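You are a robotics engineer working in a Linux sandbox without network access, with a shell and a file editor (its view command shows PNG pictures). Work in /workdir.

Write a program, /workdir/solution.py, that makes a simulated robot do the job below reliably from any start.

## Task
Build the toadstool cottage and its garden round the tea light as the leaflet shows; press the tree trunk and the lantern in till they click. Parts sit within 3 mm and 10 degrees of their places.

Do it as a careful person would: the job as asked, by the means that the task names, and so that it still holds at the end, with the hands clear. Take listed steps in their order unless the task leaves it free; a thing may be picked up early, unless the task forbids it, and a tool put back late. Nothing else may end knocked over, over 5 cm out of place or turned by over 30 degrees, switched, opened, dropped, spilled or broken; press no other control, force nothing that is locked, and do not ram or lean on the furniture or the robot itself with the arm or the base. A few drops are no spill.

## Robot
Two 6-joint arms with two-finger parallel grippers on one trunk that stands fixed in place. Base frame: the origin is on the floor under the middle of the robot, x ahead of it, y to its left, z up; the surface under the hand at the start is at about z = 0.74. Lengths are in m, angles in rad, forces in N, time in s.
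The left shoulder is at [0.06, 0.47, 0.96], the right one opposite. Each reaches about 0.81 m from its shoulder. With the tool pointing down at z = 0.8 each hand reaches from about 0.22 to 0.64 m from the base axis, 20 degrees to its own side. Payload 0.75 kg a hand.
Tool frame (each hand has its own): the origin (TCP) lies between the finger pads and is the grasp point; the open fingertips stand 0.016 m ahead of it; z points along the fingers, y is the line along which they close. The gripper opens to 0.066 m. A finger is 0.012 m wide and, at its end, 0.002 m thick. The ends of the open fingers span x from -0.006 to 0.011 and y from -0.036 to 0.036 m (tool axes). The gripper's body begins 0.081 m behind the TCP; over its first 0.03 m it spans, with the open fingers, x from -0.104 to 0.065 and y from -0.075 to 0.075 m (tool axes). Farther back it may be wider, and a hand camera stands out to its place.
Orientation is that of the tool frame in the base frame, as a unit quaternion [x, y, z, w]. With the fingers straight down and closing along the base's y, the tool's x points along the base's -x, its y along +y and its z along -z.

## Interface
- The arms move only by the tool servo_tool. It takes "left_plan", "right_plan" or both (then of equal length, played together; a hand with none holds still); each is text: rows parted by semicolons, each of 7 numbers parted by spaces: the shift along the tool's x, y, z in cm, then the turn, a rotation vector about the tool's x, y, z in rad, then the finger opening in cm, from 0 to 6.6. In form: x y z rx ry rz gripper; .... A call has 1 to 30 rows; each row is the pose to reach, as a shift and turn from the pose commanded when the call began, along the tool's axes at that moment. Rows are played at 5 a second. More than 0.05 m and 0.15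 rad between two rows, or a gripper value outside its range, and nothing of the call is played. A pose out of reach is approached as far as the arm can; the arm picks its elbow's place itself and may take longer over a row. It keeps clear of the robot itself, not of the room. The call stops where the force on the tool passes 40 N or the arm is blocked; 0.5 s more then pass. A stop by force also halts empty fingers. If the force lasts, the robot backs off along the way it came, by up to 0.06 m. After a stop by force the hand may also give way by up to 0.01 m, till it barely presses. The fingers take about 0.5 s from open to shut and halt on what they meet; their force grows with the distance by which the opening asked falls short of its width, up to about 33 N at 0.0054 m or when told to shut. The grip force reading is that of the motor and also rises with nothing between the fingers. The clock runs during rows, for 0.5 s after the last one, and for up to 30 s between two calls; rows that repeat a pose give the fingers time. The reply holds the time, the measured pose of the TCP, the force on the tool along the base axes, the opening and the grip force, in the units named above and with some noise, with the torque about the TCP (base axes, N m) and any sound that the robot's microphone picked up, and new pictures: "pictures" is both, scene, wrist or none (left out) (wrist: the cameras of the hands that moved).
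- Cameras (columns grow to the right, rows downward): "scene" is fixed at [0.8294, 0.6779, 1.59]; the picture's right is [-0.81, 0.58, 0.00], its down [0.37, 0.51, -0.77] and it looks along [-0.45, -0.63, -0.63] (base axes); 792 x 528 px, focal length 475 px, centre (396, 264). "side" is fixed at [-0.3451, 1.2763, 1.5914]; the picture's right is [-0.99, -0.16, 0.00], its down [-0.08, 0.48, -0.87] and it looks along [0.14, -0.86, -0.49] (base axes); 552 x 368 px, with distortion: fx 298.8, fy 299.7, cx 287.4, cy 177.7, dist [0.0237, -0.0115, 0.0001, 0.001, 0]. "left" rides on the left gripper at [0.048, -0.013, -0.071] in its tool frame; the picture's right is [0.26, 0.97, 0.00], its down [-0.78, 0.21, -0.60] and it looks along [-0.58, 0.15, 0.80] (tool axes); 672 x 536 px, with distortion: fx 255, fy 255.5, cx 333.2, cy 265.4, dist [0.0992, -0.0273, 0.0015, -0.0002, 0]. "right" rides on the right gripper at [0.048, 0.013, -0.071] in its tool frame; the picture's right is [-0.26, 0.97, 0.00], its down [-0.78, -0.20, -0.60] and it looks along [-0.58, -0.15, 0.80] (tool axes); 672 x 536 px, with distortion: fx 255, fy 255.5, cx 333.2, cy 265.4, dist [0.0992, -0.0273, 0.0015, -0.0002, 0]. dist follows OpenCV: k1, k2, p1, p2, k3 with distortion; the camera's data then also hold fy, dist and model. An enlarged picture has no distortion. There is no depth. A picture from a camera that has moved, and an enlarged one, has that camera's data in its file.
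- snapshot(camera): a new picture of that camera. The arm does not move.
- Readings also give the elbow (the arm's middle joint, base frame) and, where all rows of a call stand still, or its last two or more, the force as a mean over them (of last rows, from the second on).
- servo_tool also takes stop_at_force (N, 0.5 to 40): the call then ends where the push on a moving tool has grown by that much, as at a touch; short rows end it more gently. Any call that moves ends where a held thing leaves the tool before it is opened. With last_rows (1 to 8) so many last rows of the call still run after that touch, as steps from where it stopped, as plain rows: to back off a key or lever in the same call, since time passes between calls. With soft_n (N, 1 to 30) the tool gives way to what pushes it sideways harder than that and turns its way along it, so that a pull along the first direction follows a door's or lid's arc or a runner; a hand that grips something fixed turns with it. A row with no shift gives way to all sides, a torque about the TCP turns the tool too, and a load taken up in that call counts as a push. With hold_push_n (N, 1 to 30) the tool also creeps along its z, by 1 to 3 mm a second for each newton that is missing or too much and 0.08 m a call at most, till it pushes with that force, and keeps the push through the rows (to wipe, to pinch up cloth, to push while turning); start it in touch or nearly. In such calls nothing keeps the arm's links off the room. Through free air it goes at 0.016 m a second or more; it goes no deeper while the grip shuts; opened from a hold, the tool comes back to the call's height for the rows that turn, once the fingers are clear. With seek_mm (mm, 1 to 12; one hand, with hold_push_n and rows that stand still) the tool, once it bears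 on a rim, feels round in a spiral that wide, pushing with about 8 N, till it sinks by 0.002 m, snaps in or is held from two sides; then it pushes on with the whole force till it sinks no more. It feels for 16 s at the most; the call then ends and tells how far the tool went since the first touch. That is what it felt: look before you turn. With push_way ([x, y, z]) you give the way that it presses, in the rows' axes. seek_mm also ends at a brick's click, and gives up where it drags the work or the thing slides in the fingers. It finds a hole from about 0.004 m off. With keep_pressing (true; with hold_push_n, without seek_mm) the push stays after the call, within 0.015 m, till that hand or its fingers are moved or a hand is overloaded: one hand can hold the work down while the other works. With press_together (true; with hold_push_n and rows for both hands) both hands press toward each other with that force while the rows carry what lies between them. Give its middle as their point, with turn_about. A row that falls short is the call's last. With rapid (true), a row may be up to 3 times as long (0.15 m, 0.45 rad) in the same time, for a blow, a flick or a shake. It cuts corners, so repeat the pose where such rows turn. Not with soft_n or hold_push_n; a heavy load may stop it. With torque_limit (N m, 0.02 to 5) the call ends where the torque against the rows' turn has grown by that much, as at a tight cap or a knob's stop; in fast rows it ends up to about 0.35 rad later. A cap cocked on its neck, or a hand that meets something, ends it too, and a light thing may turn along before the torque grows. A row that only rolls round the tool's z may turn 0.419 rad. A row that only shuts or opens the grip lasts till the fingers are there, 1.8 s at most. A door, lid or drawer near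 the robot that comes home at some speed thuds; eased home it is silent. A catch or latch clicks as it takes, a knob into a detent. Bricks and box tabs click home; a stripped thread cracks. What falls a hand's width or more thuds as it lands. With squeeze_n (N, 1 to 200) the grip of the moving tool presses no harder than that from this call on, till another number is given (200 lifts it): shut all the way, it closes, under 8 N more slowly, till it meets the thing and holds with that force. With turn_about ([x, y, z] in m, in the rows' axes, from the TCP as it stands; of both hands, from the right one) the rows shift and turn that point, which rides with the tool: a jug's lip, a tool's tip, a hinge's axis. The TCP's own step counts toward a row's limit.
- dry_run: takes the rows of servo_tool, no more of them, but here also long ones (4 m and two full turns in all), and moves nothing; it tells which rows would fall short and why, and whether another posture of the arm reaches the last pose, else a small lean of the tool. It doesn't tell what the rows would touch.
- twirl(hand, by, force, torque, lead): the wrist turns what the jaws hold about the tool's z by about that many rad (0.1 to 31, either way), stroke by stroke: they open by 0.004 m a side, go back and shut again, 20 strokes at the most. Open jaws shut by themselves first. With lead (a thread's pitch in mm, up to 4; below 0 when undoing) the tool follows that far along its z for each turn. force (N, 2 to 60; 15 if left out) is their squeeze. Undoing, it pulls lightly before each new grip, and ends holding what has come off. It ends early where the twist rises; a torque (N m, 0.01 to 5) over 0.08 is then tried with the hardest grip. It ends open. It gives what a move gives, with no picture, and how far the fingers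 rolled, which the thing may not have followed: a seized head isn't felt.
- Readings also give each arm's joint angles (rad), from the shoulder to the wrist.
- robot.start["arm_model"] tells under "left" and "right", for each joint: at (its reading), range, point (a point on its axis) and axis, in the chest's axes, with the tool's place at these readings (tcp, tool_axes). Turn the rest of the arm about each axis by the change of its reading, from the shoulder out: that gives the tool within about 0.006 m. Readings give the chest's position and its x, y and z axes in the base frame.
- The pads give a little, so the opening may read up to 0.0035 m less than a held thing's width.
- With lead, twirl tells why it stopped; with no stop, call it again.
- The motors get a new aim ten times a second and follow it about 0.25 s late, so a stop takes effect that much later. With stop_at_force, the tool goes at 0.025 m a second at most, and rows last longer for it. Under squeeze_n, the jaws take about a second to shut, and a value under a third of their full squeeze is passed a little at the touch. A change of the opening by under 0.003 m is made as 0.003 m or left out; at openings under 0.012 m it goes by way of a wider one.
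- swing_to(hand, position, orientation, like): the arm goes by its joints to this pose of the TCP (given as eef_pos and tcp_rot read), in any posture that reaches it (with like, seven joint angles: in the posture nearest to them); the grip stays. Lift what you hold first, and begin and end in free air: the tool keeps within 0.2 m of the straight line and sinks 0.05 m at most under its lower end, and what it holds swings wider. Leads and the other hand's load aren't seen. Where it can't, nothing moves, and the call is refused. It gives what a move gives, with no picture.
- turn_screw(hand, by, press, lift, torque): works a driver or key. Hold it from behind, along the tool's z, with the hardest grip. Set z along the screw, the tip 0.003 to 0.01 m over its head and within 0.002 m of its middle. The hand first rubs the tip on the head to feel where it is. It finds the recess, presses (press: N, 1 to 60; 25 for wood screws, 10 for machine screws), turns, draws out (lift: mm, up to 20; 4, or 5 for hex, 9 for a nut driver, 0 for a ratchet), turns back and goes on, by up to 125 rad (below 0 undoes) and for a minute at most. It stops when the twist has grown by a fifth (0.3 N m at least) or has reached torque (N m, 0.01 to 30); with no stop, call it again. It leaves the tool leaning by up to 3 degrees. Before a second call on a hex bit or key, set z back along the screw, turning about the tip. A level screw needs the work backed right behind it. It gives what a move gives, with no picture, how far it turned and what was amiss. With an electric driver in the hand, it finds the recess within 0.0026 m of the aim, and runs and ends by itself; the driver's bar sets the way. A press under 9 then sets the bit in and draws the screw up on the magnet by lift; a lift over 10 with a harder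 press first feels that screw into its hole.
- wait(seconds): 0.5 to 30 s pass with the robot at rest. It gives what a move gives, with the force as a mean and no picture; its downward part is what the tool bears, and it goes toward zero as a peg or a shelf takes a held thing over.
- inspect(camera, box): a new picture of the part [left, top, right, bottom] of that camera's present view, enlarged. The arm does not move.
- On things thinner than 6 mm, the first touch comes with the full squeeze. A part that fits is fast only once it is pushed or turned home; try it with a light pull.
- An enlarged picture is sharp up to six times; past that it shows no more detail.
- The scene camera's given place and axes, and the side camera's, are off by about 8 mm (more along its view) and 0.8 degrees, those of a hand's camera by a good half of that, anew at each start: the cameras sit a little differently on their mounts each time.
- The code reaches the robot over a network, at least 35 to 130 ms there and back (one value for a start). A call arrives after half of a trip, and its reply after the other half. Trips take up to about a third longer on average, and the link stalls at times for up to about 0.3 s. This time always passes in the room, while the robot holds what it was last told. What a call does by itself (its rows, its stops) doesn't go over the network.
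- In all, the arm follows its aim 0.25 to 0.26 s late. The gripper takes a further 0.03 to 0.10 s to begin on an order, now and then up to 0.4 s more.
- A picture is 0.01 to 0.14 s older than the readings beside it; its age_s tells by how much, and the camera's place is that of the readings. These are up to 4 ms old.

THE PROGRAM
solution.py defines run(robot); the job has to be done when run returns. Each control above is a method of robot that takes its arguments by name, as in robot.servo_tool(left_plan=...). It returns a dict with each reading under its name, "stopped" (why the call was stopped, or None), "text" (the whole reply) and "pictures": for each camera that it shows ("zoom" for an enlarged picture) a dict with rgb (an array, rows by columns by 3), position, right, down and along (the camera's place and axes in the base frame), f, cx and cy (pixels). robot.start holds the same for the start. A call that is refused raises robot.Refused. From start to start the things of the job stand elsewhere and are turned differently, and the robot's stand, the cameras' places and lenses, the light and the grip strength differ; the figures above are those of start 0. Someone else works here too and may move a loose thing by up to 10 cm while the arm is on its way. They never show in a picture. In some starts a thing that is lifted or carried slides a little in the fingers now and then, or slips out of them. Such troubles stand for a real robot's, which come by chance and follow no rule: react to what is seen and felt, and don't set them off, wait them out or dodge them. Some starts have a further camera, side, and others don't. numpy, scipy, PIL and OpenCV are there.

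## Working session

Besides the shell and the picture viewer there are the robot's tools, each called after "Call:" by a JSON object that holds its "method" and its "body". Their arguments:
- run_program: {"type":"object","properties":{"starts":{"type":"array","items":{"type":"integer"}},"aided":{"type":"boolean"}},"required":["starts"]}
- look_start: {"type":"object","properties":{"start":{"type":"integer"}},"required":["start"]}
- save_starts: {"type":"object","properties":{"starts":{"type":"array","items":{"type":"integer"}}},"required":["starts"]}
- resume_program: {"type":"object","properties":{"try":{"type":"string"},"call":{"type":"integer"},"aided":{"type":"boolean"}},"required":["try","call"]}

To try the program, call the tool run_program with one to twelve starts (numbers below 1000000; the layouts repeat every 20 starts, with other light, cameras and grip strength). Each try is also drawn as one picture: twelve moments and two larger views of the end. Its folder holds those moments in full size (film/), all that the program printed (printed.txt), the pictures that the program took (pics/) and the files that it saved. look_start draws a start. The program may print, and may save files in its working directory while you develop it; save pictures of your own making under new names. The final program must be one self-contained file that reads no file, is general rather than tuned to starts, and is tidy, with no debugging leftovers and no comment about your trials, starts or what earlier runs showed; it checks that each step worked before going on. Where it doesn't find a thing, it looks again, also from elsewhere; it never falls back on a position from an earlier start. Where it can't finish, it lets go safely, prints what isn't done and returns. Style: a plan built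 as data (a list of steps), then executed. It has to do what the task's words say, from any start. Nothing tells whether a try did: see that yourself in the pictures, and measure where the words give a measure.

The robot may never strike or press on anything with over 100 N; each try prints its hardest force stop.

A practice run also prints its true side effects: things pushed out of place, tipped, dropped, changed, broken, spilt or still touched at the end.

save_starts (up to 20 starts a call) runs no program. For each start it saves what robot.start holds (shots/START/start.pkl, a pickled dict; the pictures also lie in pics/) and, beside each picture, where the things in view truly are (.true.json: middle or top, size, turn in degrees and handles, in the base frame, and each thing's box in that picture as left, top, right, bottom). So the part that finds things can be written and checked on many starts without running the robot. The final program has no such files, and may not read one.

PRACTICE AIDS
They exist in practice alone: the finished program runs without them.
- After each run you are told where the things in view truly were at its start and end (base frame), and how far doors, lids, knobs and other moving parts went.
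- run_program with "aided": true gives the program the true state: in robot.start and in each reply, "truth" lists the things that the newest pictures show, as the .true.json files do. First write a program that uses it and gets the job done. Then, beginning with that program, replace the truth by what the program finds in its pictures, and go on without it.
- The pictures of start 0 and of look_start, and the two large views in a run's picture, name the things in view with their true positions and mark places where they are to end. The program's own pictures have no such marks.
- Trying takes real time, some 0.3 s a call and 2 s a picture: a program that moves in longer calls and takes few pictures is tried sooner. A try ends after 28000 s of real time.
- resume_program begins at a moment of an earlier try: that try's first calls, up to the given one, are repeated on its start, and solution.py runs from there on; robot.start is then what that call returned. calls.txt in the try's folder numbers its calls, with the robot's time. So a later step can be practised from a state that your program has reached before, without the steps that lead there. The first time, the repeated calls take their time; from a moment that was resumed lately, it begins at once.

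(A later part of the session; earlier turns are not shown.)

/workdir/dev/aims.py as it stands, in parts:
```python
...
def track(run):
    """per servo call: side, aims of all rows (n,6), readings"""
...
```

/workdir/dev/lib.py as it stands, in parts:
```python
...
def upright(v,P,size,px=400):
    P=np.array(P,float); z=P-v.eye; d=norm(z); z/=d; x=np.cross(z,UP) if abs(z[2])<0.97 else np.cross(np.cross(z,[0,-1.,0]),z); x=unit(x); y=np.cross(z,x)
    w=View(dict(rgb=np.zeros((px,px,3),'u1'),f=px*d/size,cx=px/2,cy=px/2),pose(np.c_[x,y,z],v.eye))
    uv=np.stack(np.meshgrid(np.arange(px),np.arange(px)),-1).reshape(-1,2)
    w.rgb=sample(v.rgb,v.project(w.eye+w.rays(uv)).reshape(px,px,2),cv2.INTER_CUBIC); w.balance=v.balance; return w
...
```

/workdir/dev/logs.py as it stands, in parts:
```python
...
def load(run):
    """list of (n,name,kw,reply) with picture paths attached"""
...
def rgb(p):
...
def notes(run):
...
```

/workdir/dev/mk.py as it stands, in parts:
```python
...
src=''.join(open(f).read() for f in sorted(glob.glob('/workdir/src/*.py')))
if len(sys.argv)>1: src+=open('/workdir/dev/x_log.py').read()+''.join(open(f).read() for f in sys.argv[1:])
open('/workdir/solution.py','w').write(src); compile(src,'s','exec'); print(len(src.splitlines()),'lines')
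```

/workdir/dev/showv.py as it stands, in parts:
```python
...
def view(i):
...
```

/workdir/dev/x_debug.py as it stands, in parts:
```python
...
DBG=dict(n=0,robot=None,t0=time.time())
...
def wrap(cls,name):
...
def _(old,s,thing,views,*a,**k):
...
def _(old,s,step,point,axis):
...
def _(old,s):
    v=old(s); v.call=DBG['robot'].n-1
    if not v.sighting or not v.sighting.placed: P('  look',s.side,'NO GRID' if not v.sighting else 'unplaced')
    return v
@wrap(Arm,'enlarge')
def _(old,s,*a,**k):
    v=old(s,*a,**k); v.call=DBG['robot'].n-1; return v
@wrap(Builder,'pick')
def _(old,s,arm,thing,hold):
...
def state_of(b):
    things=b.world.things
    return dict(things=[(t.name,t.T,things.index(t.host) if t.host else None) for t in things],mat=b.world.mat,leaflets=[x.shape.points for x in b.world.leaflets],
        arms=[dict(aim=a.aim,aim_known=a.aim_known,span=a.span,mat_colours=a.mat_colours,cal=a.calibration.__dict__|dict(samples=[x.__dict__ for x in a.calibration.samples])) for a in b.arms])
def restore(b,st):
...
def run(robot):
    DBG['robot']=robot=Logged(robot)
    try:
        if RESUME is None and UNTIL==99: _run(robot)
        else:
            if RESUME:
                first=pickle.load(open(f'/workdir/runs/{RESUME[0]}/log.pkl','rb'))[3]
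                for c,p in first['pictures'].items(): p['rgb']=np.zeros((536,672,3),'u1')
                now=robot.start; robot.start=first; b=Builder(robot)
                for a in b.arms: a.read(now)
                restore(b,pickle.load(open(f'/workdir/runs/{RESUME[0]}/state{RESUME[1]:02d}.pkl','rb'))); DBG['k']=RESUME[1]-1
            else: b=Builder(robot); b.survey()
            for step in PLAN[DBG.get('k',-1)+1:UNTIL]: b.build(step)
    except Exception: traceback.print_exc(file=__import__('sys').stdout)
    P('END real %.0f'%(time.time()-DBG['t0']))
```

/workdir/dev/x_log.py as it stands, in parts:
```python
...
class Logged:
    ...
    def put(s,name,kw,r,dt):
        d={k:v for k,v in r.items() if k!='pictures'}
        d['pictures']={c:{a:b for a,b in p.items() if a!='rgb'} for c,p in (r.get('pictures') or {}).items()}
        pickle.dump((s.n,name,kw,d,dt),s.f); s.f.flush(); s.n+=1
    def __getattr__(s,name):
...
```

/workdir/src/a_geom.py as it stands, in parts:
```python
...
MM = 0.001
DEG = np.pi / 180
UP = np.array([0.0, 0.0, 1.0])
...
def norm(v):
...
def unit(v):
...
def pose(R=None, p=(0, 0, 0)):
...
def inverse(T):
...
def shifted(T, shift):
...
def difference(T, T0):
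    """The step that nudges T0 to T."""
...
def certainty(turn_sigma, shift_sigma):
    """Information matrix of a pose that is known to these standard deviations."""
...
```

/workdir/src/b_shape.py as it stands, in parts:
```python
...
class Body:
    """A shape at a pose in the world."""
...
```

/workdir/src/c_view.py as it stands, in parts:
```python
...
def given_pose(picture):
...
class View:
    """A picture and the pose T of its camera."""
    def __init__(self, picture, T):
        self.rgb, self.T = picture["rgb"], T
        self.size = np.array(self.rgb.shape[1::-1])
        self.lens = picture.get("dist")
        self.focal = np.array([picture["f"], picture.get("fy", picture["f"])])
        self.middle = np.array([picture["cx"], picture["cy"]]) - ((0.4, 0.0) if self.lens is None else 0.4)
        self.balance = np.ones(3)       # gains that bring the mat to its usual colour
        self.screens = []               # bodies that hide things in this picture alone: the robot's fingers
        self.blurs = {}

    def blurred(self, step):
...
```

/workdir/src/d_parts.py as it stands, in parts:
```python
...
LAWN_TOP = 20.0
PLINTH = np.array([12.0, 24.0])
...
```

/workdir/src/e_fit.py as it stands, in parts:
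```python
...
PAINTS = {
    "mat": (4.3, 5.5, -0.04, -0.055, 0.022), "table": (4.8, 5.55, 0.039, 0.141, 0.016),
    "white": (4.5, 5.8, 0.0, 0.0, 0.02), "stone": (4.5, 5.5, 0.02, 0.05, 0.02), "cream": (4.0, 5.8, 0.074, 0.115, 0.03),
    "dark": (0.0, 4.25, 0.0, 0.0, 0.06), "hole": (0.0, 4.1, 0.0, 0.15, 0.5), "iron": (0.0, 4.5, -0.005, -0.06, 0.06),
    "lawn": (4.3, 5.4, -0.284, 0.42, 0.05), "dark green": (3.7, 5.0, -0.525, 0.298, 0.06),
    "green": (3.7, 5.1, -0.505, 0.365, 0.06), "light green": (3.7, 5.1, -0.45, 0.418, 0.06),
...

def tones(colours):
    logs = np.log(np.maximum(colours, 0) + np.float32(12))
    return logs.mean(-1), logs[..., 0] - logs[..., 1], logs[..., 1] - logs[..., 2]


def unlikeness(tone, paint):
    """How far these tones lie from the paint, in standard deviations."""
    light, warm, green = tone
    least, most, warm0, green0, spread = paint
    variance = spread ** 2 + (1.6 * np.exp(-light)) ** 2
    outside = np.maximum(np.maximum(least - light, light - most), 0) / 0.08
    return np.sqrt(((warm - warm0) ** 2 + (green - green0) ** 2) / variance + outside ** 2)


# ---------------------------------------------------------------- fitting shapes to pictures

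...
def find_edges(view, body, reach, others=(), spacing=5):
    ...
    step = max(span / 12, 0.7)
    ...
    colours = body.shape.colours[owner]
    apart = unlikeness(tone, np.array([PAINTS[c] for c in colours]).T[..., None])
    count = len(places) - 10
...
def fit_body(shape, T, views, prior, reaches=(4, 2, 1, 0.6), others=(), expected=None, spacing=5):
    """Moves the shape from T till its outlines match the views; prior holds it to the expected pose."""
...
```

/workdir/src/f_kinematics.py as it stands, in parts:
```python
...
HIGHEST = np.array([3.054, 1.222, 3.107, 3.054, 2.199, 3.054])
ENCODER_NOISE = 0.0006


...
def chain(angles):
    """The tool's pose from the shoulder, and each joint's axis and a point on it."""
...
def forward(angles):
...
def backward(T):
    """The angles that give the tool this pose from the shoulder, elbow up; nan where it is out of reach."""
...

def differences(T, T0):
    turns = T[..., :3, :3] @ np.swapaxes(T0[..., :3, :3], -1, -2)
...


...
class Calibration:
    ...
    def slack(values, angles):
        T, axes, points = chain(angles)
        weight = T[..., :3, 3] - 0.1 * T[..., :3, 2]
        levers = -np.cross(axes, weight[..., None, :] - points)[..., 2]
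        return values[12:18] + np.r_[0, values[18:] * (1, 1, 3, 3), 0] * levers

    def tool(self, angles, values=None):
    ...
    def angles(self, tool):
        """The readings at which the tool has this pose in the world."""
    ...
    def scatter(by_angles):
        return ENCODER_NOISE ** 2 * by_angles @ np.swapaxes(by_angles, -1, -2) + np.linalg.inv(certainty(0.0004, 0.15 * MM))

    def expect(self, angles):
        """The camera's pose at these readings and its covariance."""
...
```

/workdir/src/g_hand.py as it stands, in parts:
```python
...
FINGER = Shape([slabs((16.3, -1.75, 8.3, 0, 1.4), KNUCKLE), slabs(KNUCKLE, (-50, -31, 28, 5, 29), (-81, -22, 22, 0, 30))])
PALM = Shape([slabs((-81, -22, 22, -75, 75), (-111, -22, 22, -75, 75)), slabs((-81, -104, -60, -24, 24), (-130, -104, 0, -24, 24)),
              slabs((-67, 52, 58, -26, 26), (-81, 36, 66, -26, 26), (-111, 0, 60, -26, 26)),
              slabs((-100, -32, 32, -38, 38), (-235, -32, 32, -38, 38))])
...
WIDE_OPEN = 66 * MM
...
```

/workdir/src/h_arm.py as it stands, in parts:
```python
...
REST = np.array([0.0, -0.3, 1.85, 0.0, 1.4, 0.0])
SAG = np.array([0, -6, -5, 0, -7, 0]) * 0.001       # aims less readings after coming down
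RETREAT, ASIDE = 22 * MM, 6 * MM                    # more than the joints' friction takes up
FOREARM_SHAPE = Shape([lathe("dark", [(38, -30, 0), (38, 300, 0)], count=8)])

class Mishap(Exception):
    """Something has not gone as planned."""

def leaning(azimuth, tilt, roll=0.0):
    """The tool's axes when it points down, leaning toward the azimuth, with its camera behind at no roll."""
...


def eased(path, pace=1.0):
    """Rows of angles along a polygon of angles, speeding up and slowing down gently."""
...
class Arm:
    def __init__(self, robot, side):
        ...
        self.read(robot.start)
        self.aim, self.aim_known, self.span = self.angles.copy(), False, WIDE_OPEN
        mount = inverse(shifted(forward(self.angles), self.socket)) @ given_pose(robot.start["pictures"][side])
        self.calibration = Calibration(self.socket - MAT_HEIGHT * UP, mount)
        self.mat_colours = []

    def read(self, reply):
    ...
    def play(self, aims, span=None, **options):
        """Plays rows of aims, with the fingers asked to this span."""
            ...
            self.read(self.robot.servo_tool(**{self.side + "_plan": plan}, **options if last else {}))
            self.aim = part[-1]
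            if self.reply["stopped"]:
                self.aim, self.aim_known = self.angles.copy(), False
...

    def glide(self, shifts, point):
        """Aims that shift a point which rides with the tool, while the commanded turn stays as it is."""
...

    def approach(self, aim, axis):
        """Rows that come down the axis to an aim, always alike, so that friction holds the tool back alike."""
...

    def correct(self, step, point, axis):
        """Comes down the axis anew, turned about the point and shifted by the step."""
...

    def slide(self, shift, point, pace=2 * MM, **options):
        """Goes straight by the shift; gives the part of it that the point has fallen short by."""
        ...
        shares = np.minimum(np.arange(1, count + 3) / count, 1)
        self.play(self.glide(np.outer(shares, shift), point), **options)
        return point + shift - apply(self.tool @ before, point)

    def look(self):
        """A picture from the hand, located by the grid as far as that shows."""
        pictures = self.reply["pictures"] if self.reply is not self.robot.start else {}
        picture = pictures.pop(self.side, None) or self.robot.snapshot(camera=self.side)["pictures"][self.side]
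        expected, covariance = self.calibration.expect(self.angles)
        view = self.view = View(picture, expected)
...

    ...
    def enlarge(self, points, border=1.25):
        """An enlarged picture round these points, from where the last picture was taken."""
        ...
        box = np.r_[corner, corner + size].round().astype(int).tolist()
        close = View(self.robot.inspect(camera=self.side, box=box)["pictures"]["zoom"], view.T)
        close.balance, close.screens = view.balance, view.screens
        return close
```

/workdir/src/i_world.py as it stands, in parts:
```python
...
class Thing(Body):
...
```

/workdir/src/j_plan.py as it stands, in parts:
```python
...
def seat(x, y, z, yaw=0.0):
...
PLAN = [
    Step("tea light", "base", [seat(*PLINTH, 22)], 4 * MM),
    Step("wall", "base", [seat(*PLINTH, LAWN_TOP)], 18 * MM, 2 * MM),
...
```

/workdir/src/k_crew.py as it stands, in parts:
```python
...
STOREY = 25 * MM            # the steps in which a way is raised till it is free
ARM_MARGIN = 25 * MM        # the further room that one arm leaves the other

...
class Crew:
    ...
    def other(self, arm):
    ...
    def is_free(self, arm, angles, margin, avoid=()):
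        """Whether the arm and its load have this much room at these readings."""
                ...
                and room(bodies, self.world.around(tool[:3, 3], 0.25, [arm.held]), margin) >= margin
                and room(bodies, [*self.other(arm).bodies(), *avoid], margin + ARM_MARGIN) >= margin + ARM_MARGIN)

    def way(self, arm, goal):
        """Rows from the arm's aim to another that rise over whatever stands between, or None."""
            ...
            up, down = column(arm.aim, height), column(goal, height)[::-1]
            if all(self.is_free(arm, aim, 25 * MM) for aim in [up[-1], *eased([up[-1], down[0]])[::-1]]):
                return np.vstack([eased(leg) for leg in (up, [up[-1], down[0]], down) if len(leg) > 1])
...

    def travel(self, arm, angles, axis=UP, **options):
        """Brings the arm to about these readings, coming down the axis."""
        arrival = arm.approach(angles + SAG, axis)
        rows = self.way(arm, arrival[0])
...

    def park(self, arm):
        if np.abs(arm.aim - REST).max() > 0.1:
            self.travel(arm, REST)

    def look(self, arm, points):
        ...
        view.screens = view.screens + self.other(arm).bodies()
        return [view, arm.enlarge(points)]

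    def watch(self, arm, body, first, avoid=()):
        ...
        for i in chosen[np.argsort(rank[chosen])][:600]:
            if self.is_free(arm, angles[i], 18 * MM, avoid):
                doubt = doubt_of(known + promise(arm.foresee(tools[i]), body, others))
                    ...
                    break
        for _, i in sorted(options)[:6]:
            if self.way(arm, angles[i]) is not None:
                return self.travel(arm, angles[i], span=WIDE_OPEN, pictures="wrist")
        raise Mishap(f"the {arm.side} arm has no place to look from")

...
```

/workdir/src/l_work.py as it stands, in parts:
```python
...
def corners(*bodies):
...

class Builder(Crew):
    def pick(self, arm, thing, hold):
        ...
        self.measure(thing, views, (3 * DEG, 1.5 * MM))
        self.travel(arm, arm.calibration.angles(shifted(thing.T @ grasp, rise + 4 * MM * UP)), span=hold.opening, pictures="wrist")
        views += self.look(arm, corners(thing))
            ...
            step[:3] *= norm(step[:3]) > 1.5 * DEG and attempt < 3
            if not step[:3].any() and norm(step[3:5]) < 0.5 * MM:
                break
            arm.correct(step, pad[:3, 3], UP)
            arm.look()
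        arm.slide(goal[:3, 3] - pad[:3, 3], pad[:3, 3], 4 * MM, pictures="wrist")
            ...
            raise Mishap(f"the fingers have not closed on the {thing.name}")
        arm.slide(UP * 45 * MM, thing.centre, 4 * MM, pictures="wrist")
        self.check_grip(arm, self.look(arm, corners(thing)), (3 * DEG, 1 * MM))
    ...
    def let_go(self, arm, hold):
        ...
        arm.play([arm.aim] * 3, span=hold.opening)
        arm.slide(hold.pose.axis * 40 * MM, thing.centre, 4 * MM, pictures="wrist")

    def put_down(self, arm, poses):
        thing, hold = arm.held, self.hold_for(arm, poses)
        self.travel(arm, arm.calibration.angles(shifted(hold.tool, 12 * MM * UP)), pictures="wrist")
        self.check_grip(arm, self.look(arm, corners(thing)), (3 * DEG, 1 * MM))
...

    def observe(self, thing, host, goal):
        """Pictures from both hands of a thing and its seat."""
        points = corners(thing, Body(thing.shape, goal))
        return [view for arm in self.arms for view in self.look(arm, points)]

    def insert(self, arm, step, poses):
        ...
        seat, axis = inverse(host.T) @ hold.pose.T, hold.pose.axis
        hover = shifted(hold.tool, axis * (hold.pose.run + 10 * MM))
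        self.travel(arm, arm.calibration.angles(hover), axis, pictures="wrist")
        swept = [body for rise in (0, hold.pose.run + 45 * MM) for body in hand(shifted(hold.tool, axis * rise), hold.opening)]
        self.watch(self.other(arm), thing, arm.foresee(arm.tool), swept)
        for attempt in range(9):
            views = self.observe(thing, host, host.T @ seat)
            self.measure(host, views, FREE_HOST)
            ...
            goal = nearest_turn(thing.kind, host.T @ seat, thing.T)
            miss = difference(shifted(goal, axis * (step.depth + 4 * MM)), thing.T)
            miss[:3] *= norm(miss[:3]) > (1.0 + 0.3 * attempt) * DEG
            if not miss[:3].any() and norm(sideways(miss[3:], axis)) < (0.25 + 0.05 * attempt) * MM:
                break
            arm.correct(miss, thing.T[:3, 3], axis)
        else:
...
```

Call:
{"method": "run_program", "body": {"starts": [8]}}

```text
start 8: the program ran to its end; ended at 513 s after 223 calls; force stops 0; side effects: none; picture: runs/014_start8/film.png
truly, at the start (base frame, m): electric tea light middle [0.384, -0.14, 0.764], turned 39.0 degrees; cottage wall middle [0.455, 0.165, 0.774], turned -82.0 degrees; brown door panel middle [0.379, 0.243, 0.767], turned -165.0 degrees; blue window panel middle [0.309, 0.225, 0.759], turned 67.0 degrees; blue window panel middle [0.338, 0.166, 0.759], turned 176.0 degrees; red toadstool roof middle [0.35, -0.227, 0.774], turned -101.0 degrees; white roof spot middle [0.6, 0.202, 0.75], turned 163.0 degrees; white roof spot middle [0.443, 0.331, 0.759], turned 176.0 degrees; white roof spot middle [0.578, 0.116, 0.759], turned 141.0 degrees; white roof spot middle [0.587, 0.274, 0.75], turned -147.0 degrees; large tree tier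 middle [0.268, 0.089, 0.757], turned -105.0 degrees; medium tree tier middle [0.6, -0.29, 0.752], turned 152.0 degrees; small tree tier middle [0.45, 0.255, 0.761], turned -90.0 degrees; white fence middle [0.545, -0.165, 0.771], turned -90.0 degrees; white fence middle [0.545, -0.24, 0.771], turned -90.0 degrees; tree trunk middle [0.545, -0.3, 0.788], turned -90.0 degrees
truly, at the end (base frame, m): electric tea light middle [0.384, -0.14, 0.764], turned 39.0 degrees; cottage wall middle [0.455, 0.165, 0.774], turned -82.0 degrees; brown door panel middle [0.379, 0.243, 0.767], turned -165.0 degrees; blue window panel middle [0.309, 0.225, 0.759], turned 67.0 degrees; blue window panel middle [0.338, 0.166, 0.759], turned 176.0 degrees; red toadstool roof middle [0.35, -0.227, 0.774], turned -101.0 degrees; white roof spot middle [0.6, 0.202, 0.75], turned 163.0 degrees; white roof spot middle [0.443, 0.331, 0.759], turned 176.0 degrees; white roof spot middle [0.578, 0.116, 0.759], turned 141.0 degrees; white roof spot middle [0.587, 0.274, 0.75], turned -147.0 degrees; large tree tier middle [0.268, 0.089, 0.757], turned -105.0 degrees; medium tree tier middle [0.6, -0.29, 0.752], turned 152.0 degrees; small tree tier middle [0.45, 0.255, 0.761], turned -90.0 degrees; white fence middle [0.545, -0.165, 0.771], turned -90.0 degrees; white fence middle [0.545, -0.24, 0.771], turned -90.0 degrees; tree trunk middle [0.545, -0.3, 0.788], turned -90.0 degrees
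```

```bash
cd /workdir && cat > /tmp/g.py <<'E'
from lib import *
np.set_printoptions(formatter={'float':lambda x:'%5.1f'%x})
N=logs.notes(sys.argv[1]); G={}
for n,tag,d in N: G.setdefault((d['side'],d['k'],tag),[]).append(d)
for key,ds in G.items():
    A=np.array([d['aim'] for d in ds]); Q=np.array([d['q'] for d in ds]); Ta,Tq=forward(A),forward(Q); rad=unit(Ta[0,:3,3]*(1,1,0)); B=np.c_[rad,np.cross(UP,rad),UP]
    e=(Tq[:,:3,3]-Ta[:,:3,3])@B*1e3
    if key[2] in('down','side'):
        if key[1]==0 and key[0]=='right' or len(sys.argv)>2:
            print(key); p=(Tq[:,:3,3]-Tq[0,:3,3])@B*1e3; print(p.T); print(((A-Q)*1e3).T[:3])
    else: print(key,'mean',e[1:].mean(0),'std',np.round(e[1:].std(0),2).tolist(),'lag',((A-Q)*1e3)[1:].mean(0),((A-Q)*1e3)[1:].std(0))
E
dev/py /tmp/g.py 014_start8
```

```text
('left', 0, 'cart') mean [ -2.0   1.3  -6.3] std [0.34, 0.36, 0.84] lag [ -3.9 -10.0   1.4   8.0  -7.4  -7.0] [  0.5   1.5   2.1   0.6   1.3   0.7]
('left', 0, 'joint') mean [ -2.0  -2.2  -6.0] std [0.45, 0.48, 0.98] lag [  2.8  -7.9  -2.4   4.5  -3.9  -1.0] [  1.2   2.4   3.2   2.2   2.2   2.8]
('left', 0, 'jointslow') mean [ -2.4  -1.5  -7.0] std [0.71, 0.49, 1.29] lag [  1.4  -8.1  -4.9   5.5  -2.1  -3.4] [  0.8   1.6   4.1   1.8   2.5   1.8]
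('left', 0, 'dither') mean [ -3.8  -0.2 -15.7] std [0.94, 0.67, 3.74] lag [  0.7 -24.4  -1.4   1.6  -7.4   0.7] [  1.2   2.8   7.7   1.3   6.4   2.5]
('left', 0, 'cartbig') mean [ -4.6   1.3 -25.1] std [0.35, 0.31, 0.4] lag [ -2.6 -39.5  -2.3   4.1  -2.5  -1.7] [  0.6   1.3   2.1   0.7   0.9   1.0]
('right', 0, 'cart') mean [ -2.5   1.2  -9.3] std [0.55, 0.19, 2.16] lag [ -1.4 -14.4   2.2  -3.0  -9.6   4.1] [  0.4   3.1   3.4   1.6   2.9   2.9]
('right', 0, 'joint') mean [ -2.5  -0.7  -7.4] std [0.2, 0.69, 0.95] lag [  1.4  -8.6  -4.2  -1.1  -3.1  -0.6] [  1.7   2.5   2.0   4.1   1.7   4.0]
('right', 0, 'jointslow') mean [ -2.4  -0.9  -7.5] std [0.6, 0.4, 1.08] lag [  0.9  -7.5  -7.6   1.9   1.4  -3.9] [  1.3   1.3   3.3   4.1   2.6   3.2]
('right', 0, 'dither') mean [ -5.2   0.6 -18.1] std [0.71, 0.7, 3.01] lag [ -1.8 -22.0 -10.3   3.3  -1.4  -2.1] [  1.0   4.3   5.5   2.5   5.1   2.7]
('right', 0, 'cartbig') mean [ -5.2   1.5 -25.6] std [0.4, 0.3, 1.44] lag [ -3.1 -36.7  -6.1   3.1   1.5  -2.3] [  0.7   2.1   2.4   1.3   2.4   2.0]
('right', 0, 'down')
[[  0.0   0.1   0.3   1.0   1.4   1.4   1.3   1.6   1.4   2.1   2.1   2.5   2.5   2.2   2.2   2.7]
 [  0.0  -0.0  -0.0  -0.1  -0.1  -0.1  -0.1  -0.1  -0.1  -0.2  -0.2  -0.3  -0.3  -0.5  -0.5  -0.5]
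 [  0.0   0.3   0.6   0.9   1.3   1.4   0.5   0.7   0.7   0.7   0.7   0.8   0.8  -0.5  -0.6  -0.5]]
[[ -3.2  -3.5  -3.4  -3.1  -3.4  -3.1  -3.4  -2.7  -2.8  -3.2  -3.2  -2.7  -2.1  -1.6  -1.9  -2.3]
 [-35.2 -33.1 -32.0 -31.3 -30.2 -27.2 -25.6 -24.6 -22.8 -22.1 -20.8 -19.2 -17.3 -16.6 -14.2 -13.7]
 [-10.6 -10.6  -8.1  -6.0  -3.8  -6.4  -9.6  -7.6  -7.6  -6.7  -5.7  -5.7  -6.0  -8.4 -10.6  -8.3]]
('right', 0, 'side')
[[  0.0  -0.1  -0.1  -0.5  -0.6  -0.7  -1.0  -1.0  -1.0  -1.1  -1.1  -1.1  -1.1  -1.2  -1.1  -1.2]
 [  0.0   0.0  -0.1  -0.3  -0.4  -0.4  -1.5  -1.6  -2.7  -2.8  -2.8  -2.8  -2.8  -2.9  -3.9  -4.0]
 [  0.0  -0.2  -0.3  -1.1  -1.2  -1.4  -1.3  -1.5  -1.6  -1.7  -1.8  -1.8  -1.9  -2.0  -2.4  -2.5]]
[[ -3.3  -3.8  -4.2  -4.0  -4.2  -4.6  -3.9  -4.3  -2.1  -2.6  -3.1  -3.7  -4.0  -4.4  -2.9  -4.2]
 [-13.9 -13.7 -14.1 -14.4 -15.5 -15.5 -14.7 -14.7 -14.5 -14.4 -14.5 -14.2 -15.3 -15.1 -16.0 -16.3]
 [ -9.2 -10.4 -10.0 -11.5  -9.1  -9.8 -10.7 -11.4 -12.4 -13.0 -13.1 -13.8 -11.5 -12.1 -11.7 -11.3]]
('right', 1, 'cart') mean [ -2.1   1.0  -3.8] std [0.22, 0.37, 0.38] lag [ -3.0  -5.3  -3.8   5.1   0.1   0.2] [  1.0   1.4   1.6   1.2   1.5   1.8]
('right', 1, 'joint') mean [ -2.0  -1.0  -4.5] std [0.52, 0.55, 0.74] lag [  0.9  -6.3  -4.1   5.7   2.3   0.5] [  1.2   1.9   4.0   2.8   3.1   1.5]
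('right', 1, 'jointslow') mean [ -2.1  -1.1  -4.5] std [0.39, 0.3, 0.68] lag [  0.8  -5.4  -5.4   6.4   3.3  -0.4] [  1.2   0.6   2.8   1.5   2.7   1.8]
('right', 1, 'dither') mean [ -4.1   0.4 -10.6] std [0.61, 0.87, 0.72] lag [  0.2 -19.2  -6.8   2.2   0.9   2.7] [  1.7   2.1   4.4   2.3   4.6   2.9]
('right', 1, 'cartbig') mean [ -2.9   1.4  -8.3] std [0.73, 0.54, 2.13] lag [ -3.3 -15.4  -3.7   4.3   0.8  -2.3] [  1.1   3.9   2.0   0.6   2.1   1.5]
```

```bash
cd /workdir && cat > /tmp/g.py <<'E'
from aims import *
np.set_printoptions(formatter={'float':lambda x:'%5.1f'%x})
for run in ['013_start8','012_start1','012_start2','012_start4','012_start5','012_start6','012_start12','012_start15']:
  tr=track(run)
  for side in 'left','right':
    X=[[] for _ in range(6)]; prev=None
    for n,s,A,q,r,kw in tr:
        if s!=side: continue
        if prev is not None and len(A)>2 and np.allclose(A[-1],A[-2]) and not(run[:3]=='013' and n in(81,130,134)):
            B=np.vstack([prev,A]); T,axes,pts=chain(q); lev=-np.cross(axes,T[:3,3]-0.1*T[:3,2]-pts)[:,2]
            for j in range(6):
                d=np.diff(B[:,j]); d=d[np.abs(d)>1e-6][::-1]
                if not len(d): continue
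                sg=np.sign(d[0]); k=np.argmax(np.r_[np.sign(d)!=sg,True]); tot=abs(d[:k].sum())
                if tot>[0.01,0.045,0.03,0.025,0.025,0.02][j]: X[j].append((lev[j],sg,(A[-1]-q)[j]*1e3))
        prev=A[-1]
    out=[]
    for j in range(6):
        x=np.array(X[j]); M=np.c_[x[:,0],x[:,1]] if j!=1 else np.c_[x[:,0],x[:,1]*x[:,0]]
        c=np.linalg.lstsq(M,x[:,2],rcond=None)[0]; out.append('%5.0f %5.1f (%.1f)'%(c[0] if j not in(0,5) else 0,c[1],np.std(M@c-x[:,2])))
    print(run[4:].ljust(7),side[0],' | '.join(out))
E
dev/py /tmp/g.py
```

```text
start8  l     0   2.5 (1.9) |   -45  31.8 (2.4) |   -23   8.2 (2.9) |  -170   2.9 (2.0) |   -33   4.7 (3.9) |     0   3.4 (3.6)
start8  r     0   2.5 (1.2) |   -38  28.1 (3.0) |   -34   6.4 (3.9) |   -89   3.6 (2.4) |   -41   2.4 (1.8) |     0   2.2 (2.6)
start1  l     0   3.0 (2.8) |   -44  30.5 (3.8) |   -16   7.9 (5.1) |  -198   2.5 (3.6) |    18   3.3 (3.1) |     0   3.3 (5.0)
start1  r     0   2.2 (1.2) |   -38  26.7 (4.2) |   -40   6.0 (8.9) |  -109   2.1 (3.3) |   -71   7.4 (4.0) |     0   4.1 (3.9)
start2  l     0   2.3 (0.9) |   -43  23.9 (2.8) |   -21   5.4 (5.8) |   -89   3.5 (3.0) |   -64   1.7 (3.8) |     0   3.6 (3.1)
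start2  r     0   2.9 (1.4) |   -39  27.4 (2.7) |   -29   6.9 (3.4) |  -135   1.6 (2.5) |   -17   5.3 (1.4) |     0   3.4 (3.6)
start4  l     0   2.1 (2.0) |   -44  28.6 (2.3) |   -19   8.1 (3.7) |  -223   1.0 (3.4) |  -114   3.0 (4.2) |     0   4.5 (5.3)
start4  r     0   1.5 (1.9) |   -41  26.1 (3.7) |   -23   5.2 (6.2) |  -105   2.1 (1.5) |    45   1.8 (2.2) |     0   2.3 (3.1)
start5  l     0   3.2 (2.6) |   -41  30.4 (2.5) |   -30   5.2 (4.2) |  -171   3.7 (3.1) |  -125   4.2 (4.4) |     0   5.2 (4.1)
start5  r     0   1.6 (1.4) |   -42  25.4 (2.9) |   -22   5.4 (3.7) |  -197   3.1 (3.8) |  -154   3.2 (3.6) |     0   2.5 (3.8)
start6  l     0   2.0 (1.6) |   -43  35.5 (3.2) |   -25  11.4 (5.9) |  -134   3.2 (1.7) |   -37   4.1 (3.8) |     0   4.5 (4.2)
start6  r     0   1.4 (1.6) |   -39  28.1 (2.9) |   -28   6.2 (3.5) |  -168   2.7 (2.4) |  -118   3.6 (2.5) |     0   5.3 (3.6)
start12 l     0   4.3 (1.9) |   -43  21.9 (4.7) |   -19   3.3 (5.5) |  -109   3.2 (1.7) |  -121   1.8 (4.6) |     0   3.7 (4.0)
start12 r     0   2.7 (1.8) |   -41  31.7 (3.4) |   -27  11.6 (3.4) |  -165   2.2 (3.1) |     1   4.5 (2.7) |     0   3.5 (3.3)
start15 l     0   2.1 (2.7) |   -41  31.1 (2.6) |   -29   7.7 (3.8) |  -145   4.7 (2.2) |   -23   2.0 (2.4) |     0   3.8 (4.8)
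start15 r     0   1.3 (2.2) |   -36  26.9 (3.1) |   -37   6.4 (5.7) |  -148   1.6 (3.9) |  -123   5.3 (3.0) |     0   2.5 (4.4)
```

```bash
cd /workdir && cat > dev/ms.py <<'E'
import sys,cv2,numpy as np
run=sys.argv[1]; ims=[cv2.imread(f'/workdir/runs/{run}/m{int(n):03d}.jpg') for n in sys.argv[2:]]
w=max(i.shape[1] for i in ims); ims=[np.pad(i,((0,0),(0,w-i.shape[1]),(0,0))) for i in ims]
if len(ims)>2:
    ims+=[ims[0]*0]*(len(ims)%2); im=np.vstack([np.hstack(ims[i:i+2]) for i in range(0,len(ims),2)]); im=cv2.resize(im,None,fx=0.8,fy=0.8,interpolation=cv2.INTER_AREA)
else: im=np.vstack(ims)
cv2.imwrite('/tmp/a.png',im)
E
python dev/ms.py 013_start8 4 6 8 22 24 40
```

```text
(no output)
```

View /tmp/a.png

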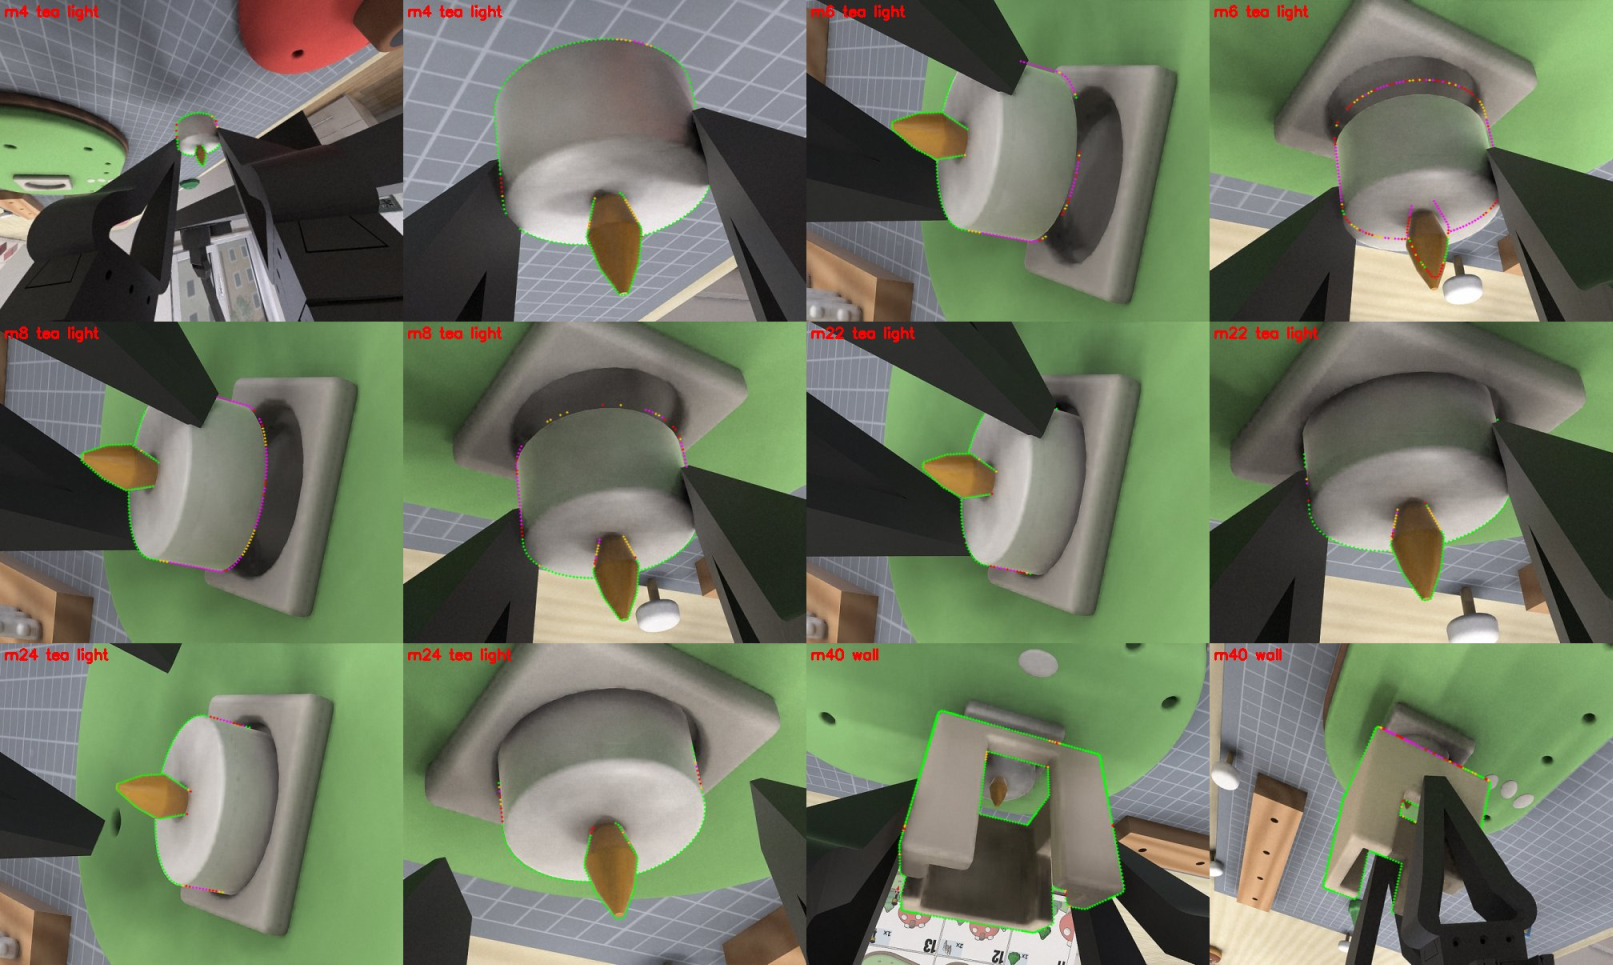

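```bash
cd /workdir && cat > dev/rm.py <<'E'
"""replay of measure notes"""
from lib import *
_c={}
def load_measure(run,k):
    if run not in _c: _c[run]=logs.load(run),{d['n']:d for _,t,d in logs.notes(run) if t=='measure'}
    L,N=_c[run]; d=N[k]; views=[]
    for (T,call),scr,bal in zip(d['views'],d['screens'],d['balance']):
        p=dict(list(L[call][3]['pictures'].values())[0]); v=View(logs.rgb(p),T); v.balance=bal; v.call=call
        v.screens=[Body(FINGER if f else PALM if pl else FOREARM_SHAPE,Ts) for f,pl,Ts in scr]; views.append(v)
    things=[Thing(n,T) for n,T in d['world']]; th=min((t for t in things if t.name==d['name']),key=lambda t:norm(t.T[:3,3]-d['T'][:3,3]))
    others=[t for t in things if t is not th and norm(t.centre-th.centre)<t.shape.radius+0.12]
    return d,views,th,others
def mmdeg(d): return 'd(%5.1f %5.1f %5.1f)mm (%5.1f %5.1f %5.1f)deg'%(*(d[3:]*1e3),*(d[:3]/DEG))
def all_measures(run): load_measure(run,1); return _c[run][1]
E
cat > /tmp/f.py <<'E'
from rm import *
for k in (6,8):
    d,views,th,others=load_measure('013_start8',k); print([v.call for v in views])
    for vs in (views,views[:2],views[2:]):
        for reaches in ((4,2,1,.6),(2,1,.6),(1,.6)):
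            f=fit_body(th.shape,d['T0'],vs,certainty(6*DEG,2.5*MM),reaches,others); print(k,len(vs),reaches,'%.2f'%f.score,mmdeg(difference(f.T,d['T0'])))
E
dev/py /tmp/f.py
```

```text
[46, 47, 47, 48]
6 4 (4, 2, 1, 0.6) 0.36 d( -1.9   0.5  -1.0)mm (  2.4   1.3   0.2)deg
6 4 (2, 1, 0.6) 0.31 d(  0.1   0.2  -0.3)mm (  2.0  -2.8  -3.7)deg
6 4 (1, 0.6) 0.31 d(  0.4   0.4  -0.3)mm (  0.9  -0.9  -2.0)deg
6 2 (4, 2, 1, 0.6) 0.54 d( -1.8   1.3  -1.0)mm ( -1.3   0.8   3.3)deg
6 2 (2, 1, 0.6) 0.55 d( -1.8  -1.3  -1.9)mm ( -0.7   0.7   1.2)deg
6 2 (1, 0.6) 0.20 d(  0.3   1.3   0.1)mm (  2.2  -2.0  -2.0)deg
6 2 (4, 2, 1, 0.6) 0.47 d( -2.8  -2.5   1.6)mm (  0.9  -1.4   0.4)deg
6 2 (2, 1, 0.6) 0.49 d( -1.1  -1.0   0.6)mm (  0.5  -0.9   0.7)deg
6 2 (1, 0.6) 0.46 d( -0.5  -0.3   0.2)mm (  0.2   0.0  -2.0)deg
[50, 51, 51, 52]
8 4 (4, 2, 1, 0.6) 0.56 d(  0.5   0.2   2.4)mm (  1.5  -0.4  -1.9)deg
8 4 (2, 1, 0.6) 0.56 d(  0.4   0.2   2.3)mm (  1.5  -0.4  -0.2)deg
8 4 (1, 0.6) 0.24 d( -0.0  -0.4   0.5)mm ( -0.7  -0.5  -2.4)deg
8 2 (4, 2, 1, 0.6) 0.54 d(  0.4  -1.4   1.7)mm (  1.0  -0.3   1.2)deg
8 2 (2, 1, 0.6) 0.62 d(  0.4  -1.4   1.7)mm (  1.0  -0.3   1.1)deg
8 2 (1, 0.6) 0.27 d(  0.6   1.3   1.3)mm (  1.4  -1.7  -0.2)deg
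8 2 (4, 2, 1, 0.6) 0.56 d(  1.8   1.1   1.7)mm (  1.3  -0.6  -0.9)deg
8 2 (2, 1, 0.6) 0.39 d( -1.4  -0.8   2.3)mm ( -1.3   4.5   1.2)deg
8 2 (1, 0.6) 0.25 d( -0.7  -0.9   0.7)mm ( -2.3   1.8   1.7)deg
```

```bash
cd /workdir && python - <<'E'
p='/workdir/src/f_kinematics.py'; s=open(p).read()
s=s.replace('''def differences(T, T0):''','''def levers(angles):
    """The lever of the hand's weight about each joint."""
    T, axes, points = chain(angles)
    weight = T[..., :3, 3] - 0.1 * T[..., :3, 2]
    return -np.cross(axes, weight[..., None, :] - points)[..., 2]


def differences(T, T0):''')
s=s.replace('''        T, axes, points = chain(angles)
        weight = T[..., :3, 3] - 0.1 * T[..., :3, 2]
        levers = -np.cross(axes, weight[..., None, :] - points)[..., 2]
        return values[12:18] + np.r_[0, values[18:] * (1, 1, 3, 3), 0] * levers
''','''        return values[12:18] + np.r_[0, values[18:] * (1, 1, 3, 3), 0] * levers(angles)
''')
s=s.replace("ENCODER_NOISE = 0.0006\n","READING_NOISE = np.array([0.3, 0.3, 0.3, 0.5, 0.5, 1.0]) * 0.001\n")
s=s.replace("return ENCODER_NOISE ** 2 * by_angles @ np.swapaxes(by_angles, -1, -2) + np.linalg.inv(certainty(0.0004, 0.15 * MM))","return READING_NOISE ** 2 * by_angles @ np.swapaxes(by_angles, -1, -2) + np.linalg.inv(certainty(0.0007, 0.15 * MM))")
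open(p,'w').write(s)

p='/workdir/src/h_arm.py'; s=open(p).read()
s=s.replace('''SAG = np.array([0, -6, -5, 0, -7, 0]) * 0.001       # aims less readings after coming down
RETREAT, ASIDE = 22 * MM, 6 * MM                    # more than the joints' friction takes up
''','')
s=s.replace('''def leaning(''','''def sag(angles):
    """How far the joints would hang below their aims without friction."""
    return np.array([0, 0.041, 0.027, 0.15, 0.07, 0]) * levers(angles)


def friction(angles):
    """How far a moving joint trails its aim."""
    return np.array([0.0024, 0, 0.007, 0.0028, 0.0035, 0.0035]) + np.array([0, 0.028, 0, 0, 0, 0]) * levers(angles)


def leaning(''')
s=s.replace('''        self.aim, self.aim_known, self.span = self.angles.copy(), False, WIDE_OPEN
''','''        self.aim, self.aim_known, self.span = self.angles.copy(), False, WIDE_OPEN
        self.pull = np.zeros(6)                                     # how far the aims lead the joints against friction
''')
s=s.replace('''            self.aim = part[-1]
''','''            for aim, limit in zip(part, friction(part)):
                self.aim, self.pull = aim, np.clip(self.pull + aim - self.aim, -limit, limit)
''')
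old=s[s.index("    def approach("):s.index("    def correct(")]
s=s.replace(old,'''    def heading(self, angles, shift):
        """How the joints turn from these readings when the tool is shifted."""
        tool = self.calibration.tool(angles)
        return self.calibration.angles(shifted(tool, shift)) - self.calibration.angles(tool)

    def aim_for(self, angles, axis):
        """The aim that brings the arm to these readings when it comes down the axis."""
        return angles - sag(angles) + friction(angles) * np.sign(self.heading(angles, -MM * axis))

    def approach(self, aim, axis):
        """Rows that come down the axis to an aim from beyond the joints' friction, which then holds them back alike each time."""
        back = 20 * self.heading(aim, MM * axis)
        back = np.sign(back) * np.maximum(np.abs(back), 2 * friction(aim) + (0.007, 0.016, 0.012, 0, 0, 0))
        wrists = chain(np.array([aim, aim + back]))[2][:, -1]
        shares = [1, 1, 1, 0.75, 0.52, 0.35, 0.22, 0.12, 0.05, 0, 0, 0]
        return backward(np.array([shifted(forward(aim), (wrists[1] - wrists[0]) * share) for share in shares]))

''')
s=s.replace('''        self.play(self.glide(np.outer(shares, shift), point), **options)
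''','''        aims = self.glide(np.outer(shares, shift), point)
        take_up = np.clip((aims[-1] - self.aim) / 0.003, -1, 1) * friction(self.aim) - self.pull
        self.play(aims + take_up * (abs(take_up[1]) > 0.008), **options)
''')
old=s[s.index("        pictures = self.reply[\"pictures\"] if"):s.index("        expected, covariance = self.calibration.expect(self.angles)")]
s=s.replace(old,'''        if self.side not in self.reply["pictures"] or self.reply is self.robot.start:
            self.play([self.aim], pictures="wrist")
        picture = self.reply["pictures"].pop(self.side)
''')
s=s.replace('''        close = View(self.robot.inspect(camera=self.side, box=box)["pictures"]["zoom"], view.T)
''','''        picture = self.robot.inspect(camera=self.side, box=box)["pictures"]["zoom"]
        close = View(picture, view.T @ inverse(view.given) @ given_pose(picture))
''')
open(p,'w').write(s)

p='/workdir/src/c_view.py'; s=open(p).read()
s=s.replace('''        self.rgb, self.T = picture["rgb"], T
''','''        self.rgb, self.T, self.given = picture["rgb"], T, given_pose(picture)
''')
open(p,'w').write(s)
p='/workdir/dev/lib.py'; s=open(p).read()
s=s.replace("View(dict(rgb=np.zeros((px,px,3),'u1'),","View(dict(right=[1,0,0],down=[0,1,0],along=[0,0,1],position=[0,0,0],rgb=np.zeros((px,px,3),'u1'),")
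open(p,'w').write(s)

p='/workdir/src/e_fit.py'; s=open(p).read()
old=s[s.index("def unlikeness("):s.index("# ---------------------------------------------------------------- fitting shapes")]
s=s.replace(old,'''def unlikeness(tone, paint, tints=()):
    """How far these tones lie from the paint, in standard deviations, when light with these tints may fall on it."""
    light, warm, green = tone
    least, most, warm0, green0, spread = paint
    warm, green = warm - warm0, green - green0
    apart = plain = warm ** 2 + green ** 2
    for a, b in tints:
        along, full = warm * a + green * b, a * a + b * b
        share = np.clip(along / full, 0, 1)
        apart = np.minimum(apart, plain - 0.94 * share * (2 * along - share * full))
    outside = np.maximum(np.maximum(least - light, light - most), 0) / 0.08
    return np.sqrt(apart / (spread ** 2 + (1.6 * np.exp(-light)) ** 2) + outside ** 2)


''')
s=s.replace('''def tones(colours):''','''TINTS = [(-0.12, 0.19), (0.25, 0.02)]       # the most that the lawn and the roof throw on things near them


def tones(colours):''').replace('''}


TINTS''','''}
TINTS''')
s=s.replace("np.array([PAINTS[c] for c in colours]).T[..., None])","np.array([PAINTS[c] for c in colours]).T[..., None], view.tints)")
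open(p,'w').write(s)
p='/workdir/src/c_view.py'; s=open(p).read()
s=s.replace('''        self.blurs = {}
''','''        self.tints = ()                 # of the light that may fall on what the picture is taken for
        self.blurs = {}
''')
open(p,'w').write(s)

p='/workdir/src/k_crew.py'; s=open(p).read()
s=s.replace("ARM_MARGIN = 25 * MM        # the further room that one arm leaves the other","ARM_MARGIN = 35 * MM        # the room that one arm leaves the other")
s=s.replace("*avoid], margin + ARM_MARGIN) >= margin + ARM_MARGIN)","*avoid], ARM_MARGIN) >= ARM_MARGIN)")
s=s.replace("if all(self.is_free(arm, aim, 25 * MM) for aim in [up[-1], *eased([up[-1], down[0]])[::-1]]):","if all(self.is_free(arm, aim + sag(aim), 22 * MM) for aim in [up[-1], *eased([up[-1], down[0]])[::-1]]):")
s=s.replace("arrival = arm.approach(angles + SAG, axis)","arrival = arm.approach(arm.aim_for(angles, axis), axis)")
s=s.replace('''        for _, i in sorted(options)[:6]:
            if self.way(arm, angles[i]) is not None:
                return self.travel(arm, angles[i], span=WIDE_OPEN, pictures="wrist")
''','''        for _, i in sorted(options):
            aim = angles[i] - sag(angles[i])
            rows = self.way(arm, aim)
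            if rows is not None:
                return arm.play([*rows, aim, aim, aim], span=WIDE_OPEN, pictures="wrist")
''')
s=s.replace("if self.is_free(arm, angles[i], 18 * MM, avoid):","if self.is_free(arm, angles[i], 23 * MM, avoid):")
s=s.replace('''        if np.abs(arm.aim - REST).max() > 0.1:
            self.travel(arm, REST)
''','''        if np.abs(arm.aim - REST).max() > 0.1:
            self.follow(arm, [REST])
''')
old=s[s.index("    def travel("):s.index("    def park(")]
s=s.replace(old,'''    def follow(self, arm, aims, **options):
        """Finds a way to the first of these aims and plays them."""
        rows = self.way(arm, aims[0])
        if rows is None:
            raise Mishap(f"there is no free way for the {arm.side} arm")
        arm.play([*rows, *aims[1:]], **options)

    def travel(self, arm, tool, axis=UP, **options):
        """Brings the tool to about this pose, coming down the axis."""
        self.follow(arm, arm.approach(arm.aim_for(arm.calibration.angles(tool), axis), axis)[1:], **options)

''')
s=s.replace('''        return [view, arm.enlarge(points)]
''','''        close = arm.enlarge(points)
        view.tints = close.tints = TINTS
        return [view, close]
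''')
open(p,'w').write(s)

p='/workdir/src/l_work.py'; s=open(p).read()
s=s.replace("self.travel(arm, arm.calibration.angles(shifted(thing.T @ grasp, rise + 4 * MM * UP)), span","self.travel(arm, shifted(thing.T @ grasp, rise + 2 * MM * UP), span")
s=s.replace("self.travel(arm, arm.calibration.angles(shifted(hold.tool, 12 * MM * UP)), pictures","self.travel(arm, shifted(hold.tool, 12 * MM * UP), pictures")
s=s.replace('''        self.travel(arm, arm.calibration.angles(hover), axis, pictures="wrist")''','''        self.travel(arm, hover, axis)''')
s=s.replace("hold.pose.run + 10 * MM))\n        self.travel","hold.pose.run + 7 * MM))\n        self.travel")
s=s.replace('''            if not step[:3].any() and norm(step[3:5]) < 0.5 * MM:
                break
            arm.correct(step, pad[:3, 3], UP)
''','''            if not step[:3].any() and norm(step[3:5]) < (0.6 + 0.1 * attempt) * MM:
                break
            arm.correct(damped(step), pad[:3, 3], UP)
''')
s=s.replace("arm.correct(miss, thing.T[:3, 3], axis)","arm.correct(damped(miss), thing.T[:3, 3], axis)")
s=s.replace("(0.25 + 0.05 * attempt) * MM","(0.4 + 0.05 * attempt) * MM").replace("axis * (step.depth + 4 * MM)), thing.T)","axis * (step.depth + 3 * MM)), thing.T)")
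s=s.replace('''class Builder(Crew):''','''def damped(step):
    """A correction that takes small misses for what they mostly are: the motors' chance."""
    return np.r_[step[:3], step[3:] - np.clip(0.35 * step[3:], -0.3 * MM, 0.3 * MM)]


class Builder(Crew):''')
s=s.replace('''    def observe(self, thing, host, goal):
        """Pictures from both hands of a thing and its seat."""
        points = corners(thing, Body(thing.shape, goal))
        return [view for arm in self.arms for view in self.look(arm, points)]
''','''    def observe(self, arm, thing, goal):
        """Pictures from both hands of a thing and its seat."""
        points = corners(thing, Body(thing.shape, goal))
        return self.look(arm, points) + self.look(self.other(arm), points)
''').replace("self.observe(thing, host, ","self.observe(arm, thing, ")
s=s.replace("arm.slide(UP * 45 * MM,","arm.slide(UP * 35 * MM,").replace("hold.pose.axis * 40 * MM","hold.pose.axis * 25 * MM").replace("hold.pose.run + 45 * MM","hold.pose.run + 30 * MM")
open(p,'w').write(s)
p='/workdir/src/j_plan.py'; s=open(p).read()
s=s.replace("[seat(*PLINTH, 22)], 4 * MM)","[seat(*PLINTH, LAWN_TOP)], 6 * MM)")
open(p,'w').write(s)

p='/workdir/dev/x_log.py'; s=open(p).read()
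s=s.replace("        pickle.dump((s.n,","        for p in (r.get('pictures') or {}).values(): p['call']=s.n\n        pickle.dump((s.n,")
open(p,'w').write(s)
p='/workdir/dev/x_debug.py'; s=open(p).read()
s=s.replace("    v=old(s); v.call=DBG['robot'].n-1\n","    v=old(s)\n")
old=s[s.index("@wrap(Arm,'enlarge')"):s.index("@wrap(Builder,'pick')")]
s=s.replace(old,"@wrap(View,'__init__')\ndef _(old,s,picture,T):\n    old(s,picture,T); s.call=picture.get('call')\n")
s=s.replace("aim_known=a.aim_known,","aim_known=a.aim_known,pull=a.pull,")
s=s.replace("except Exception: traceback.print_exc(file=__import__('sys').stdout)","except Exception as e: print(''.join(l for l in traceback.format_tb(e.__traceback__) if 'in _\\n' not in l and 'lambda' not in l and 'in run' not in l).replace('~','').replace('^',''),repr(e))")
open(p,'w').write(s)
p='/workdir/dev/rm.py'; s=open(p).read()
s=s.replace("v.call=call","v.call=call; v.tints=TINTS")
open(p,'w').write(s)
E
dev/py dev/mk.py dev/x_debug.py
```

```text
2000 lines
```

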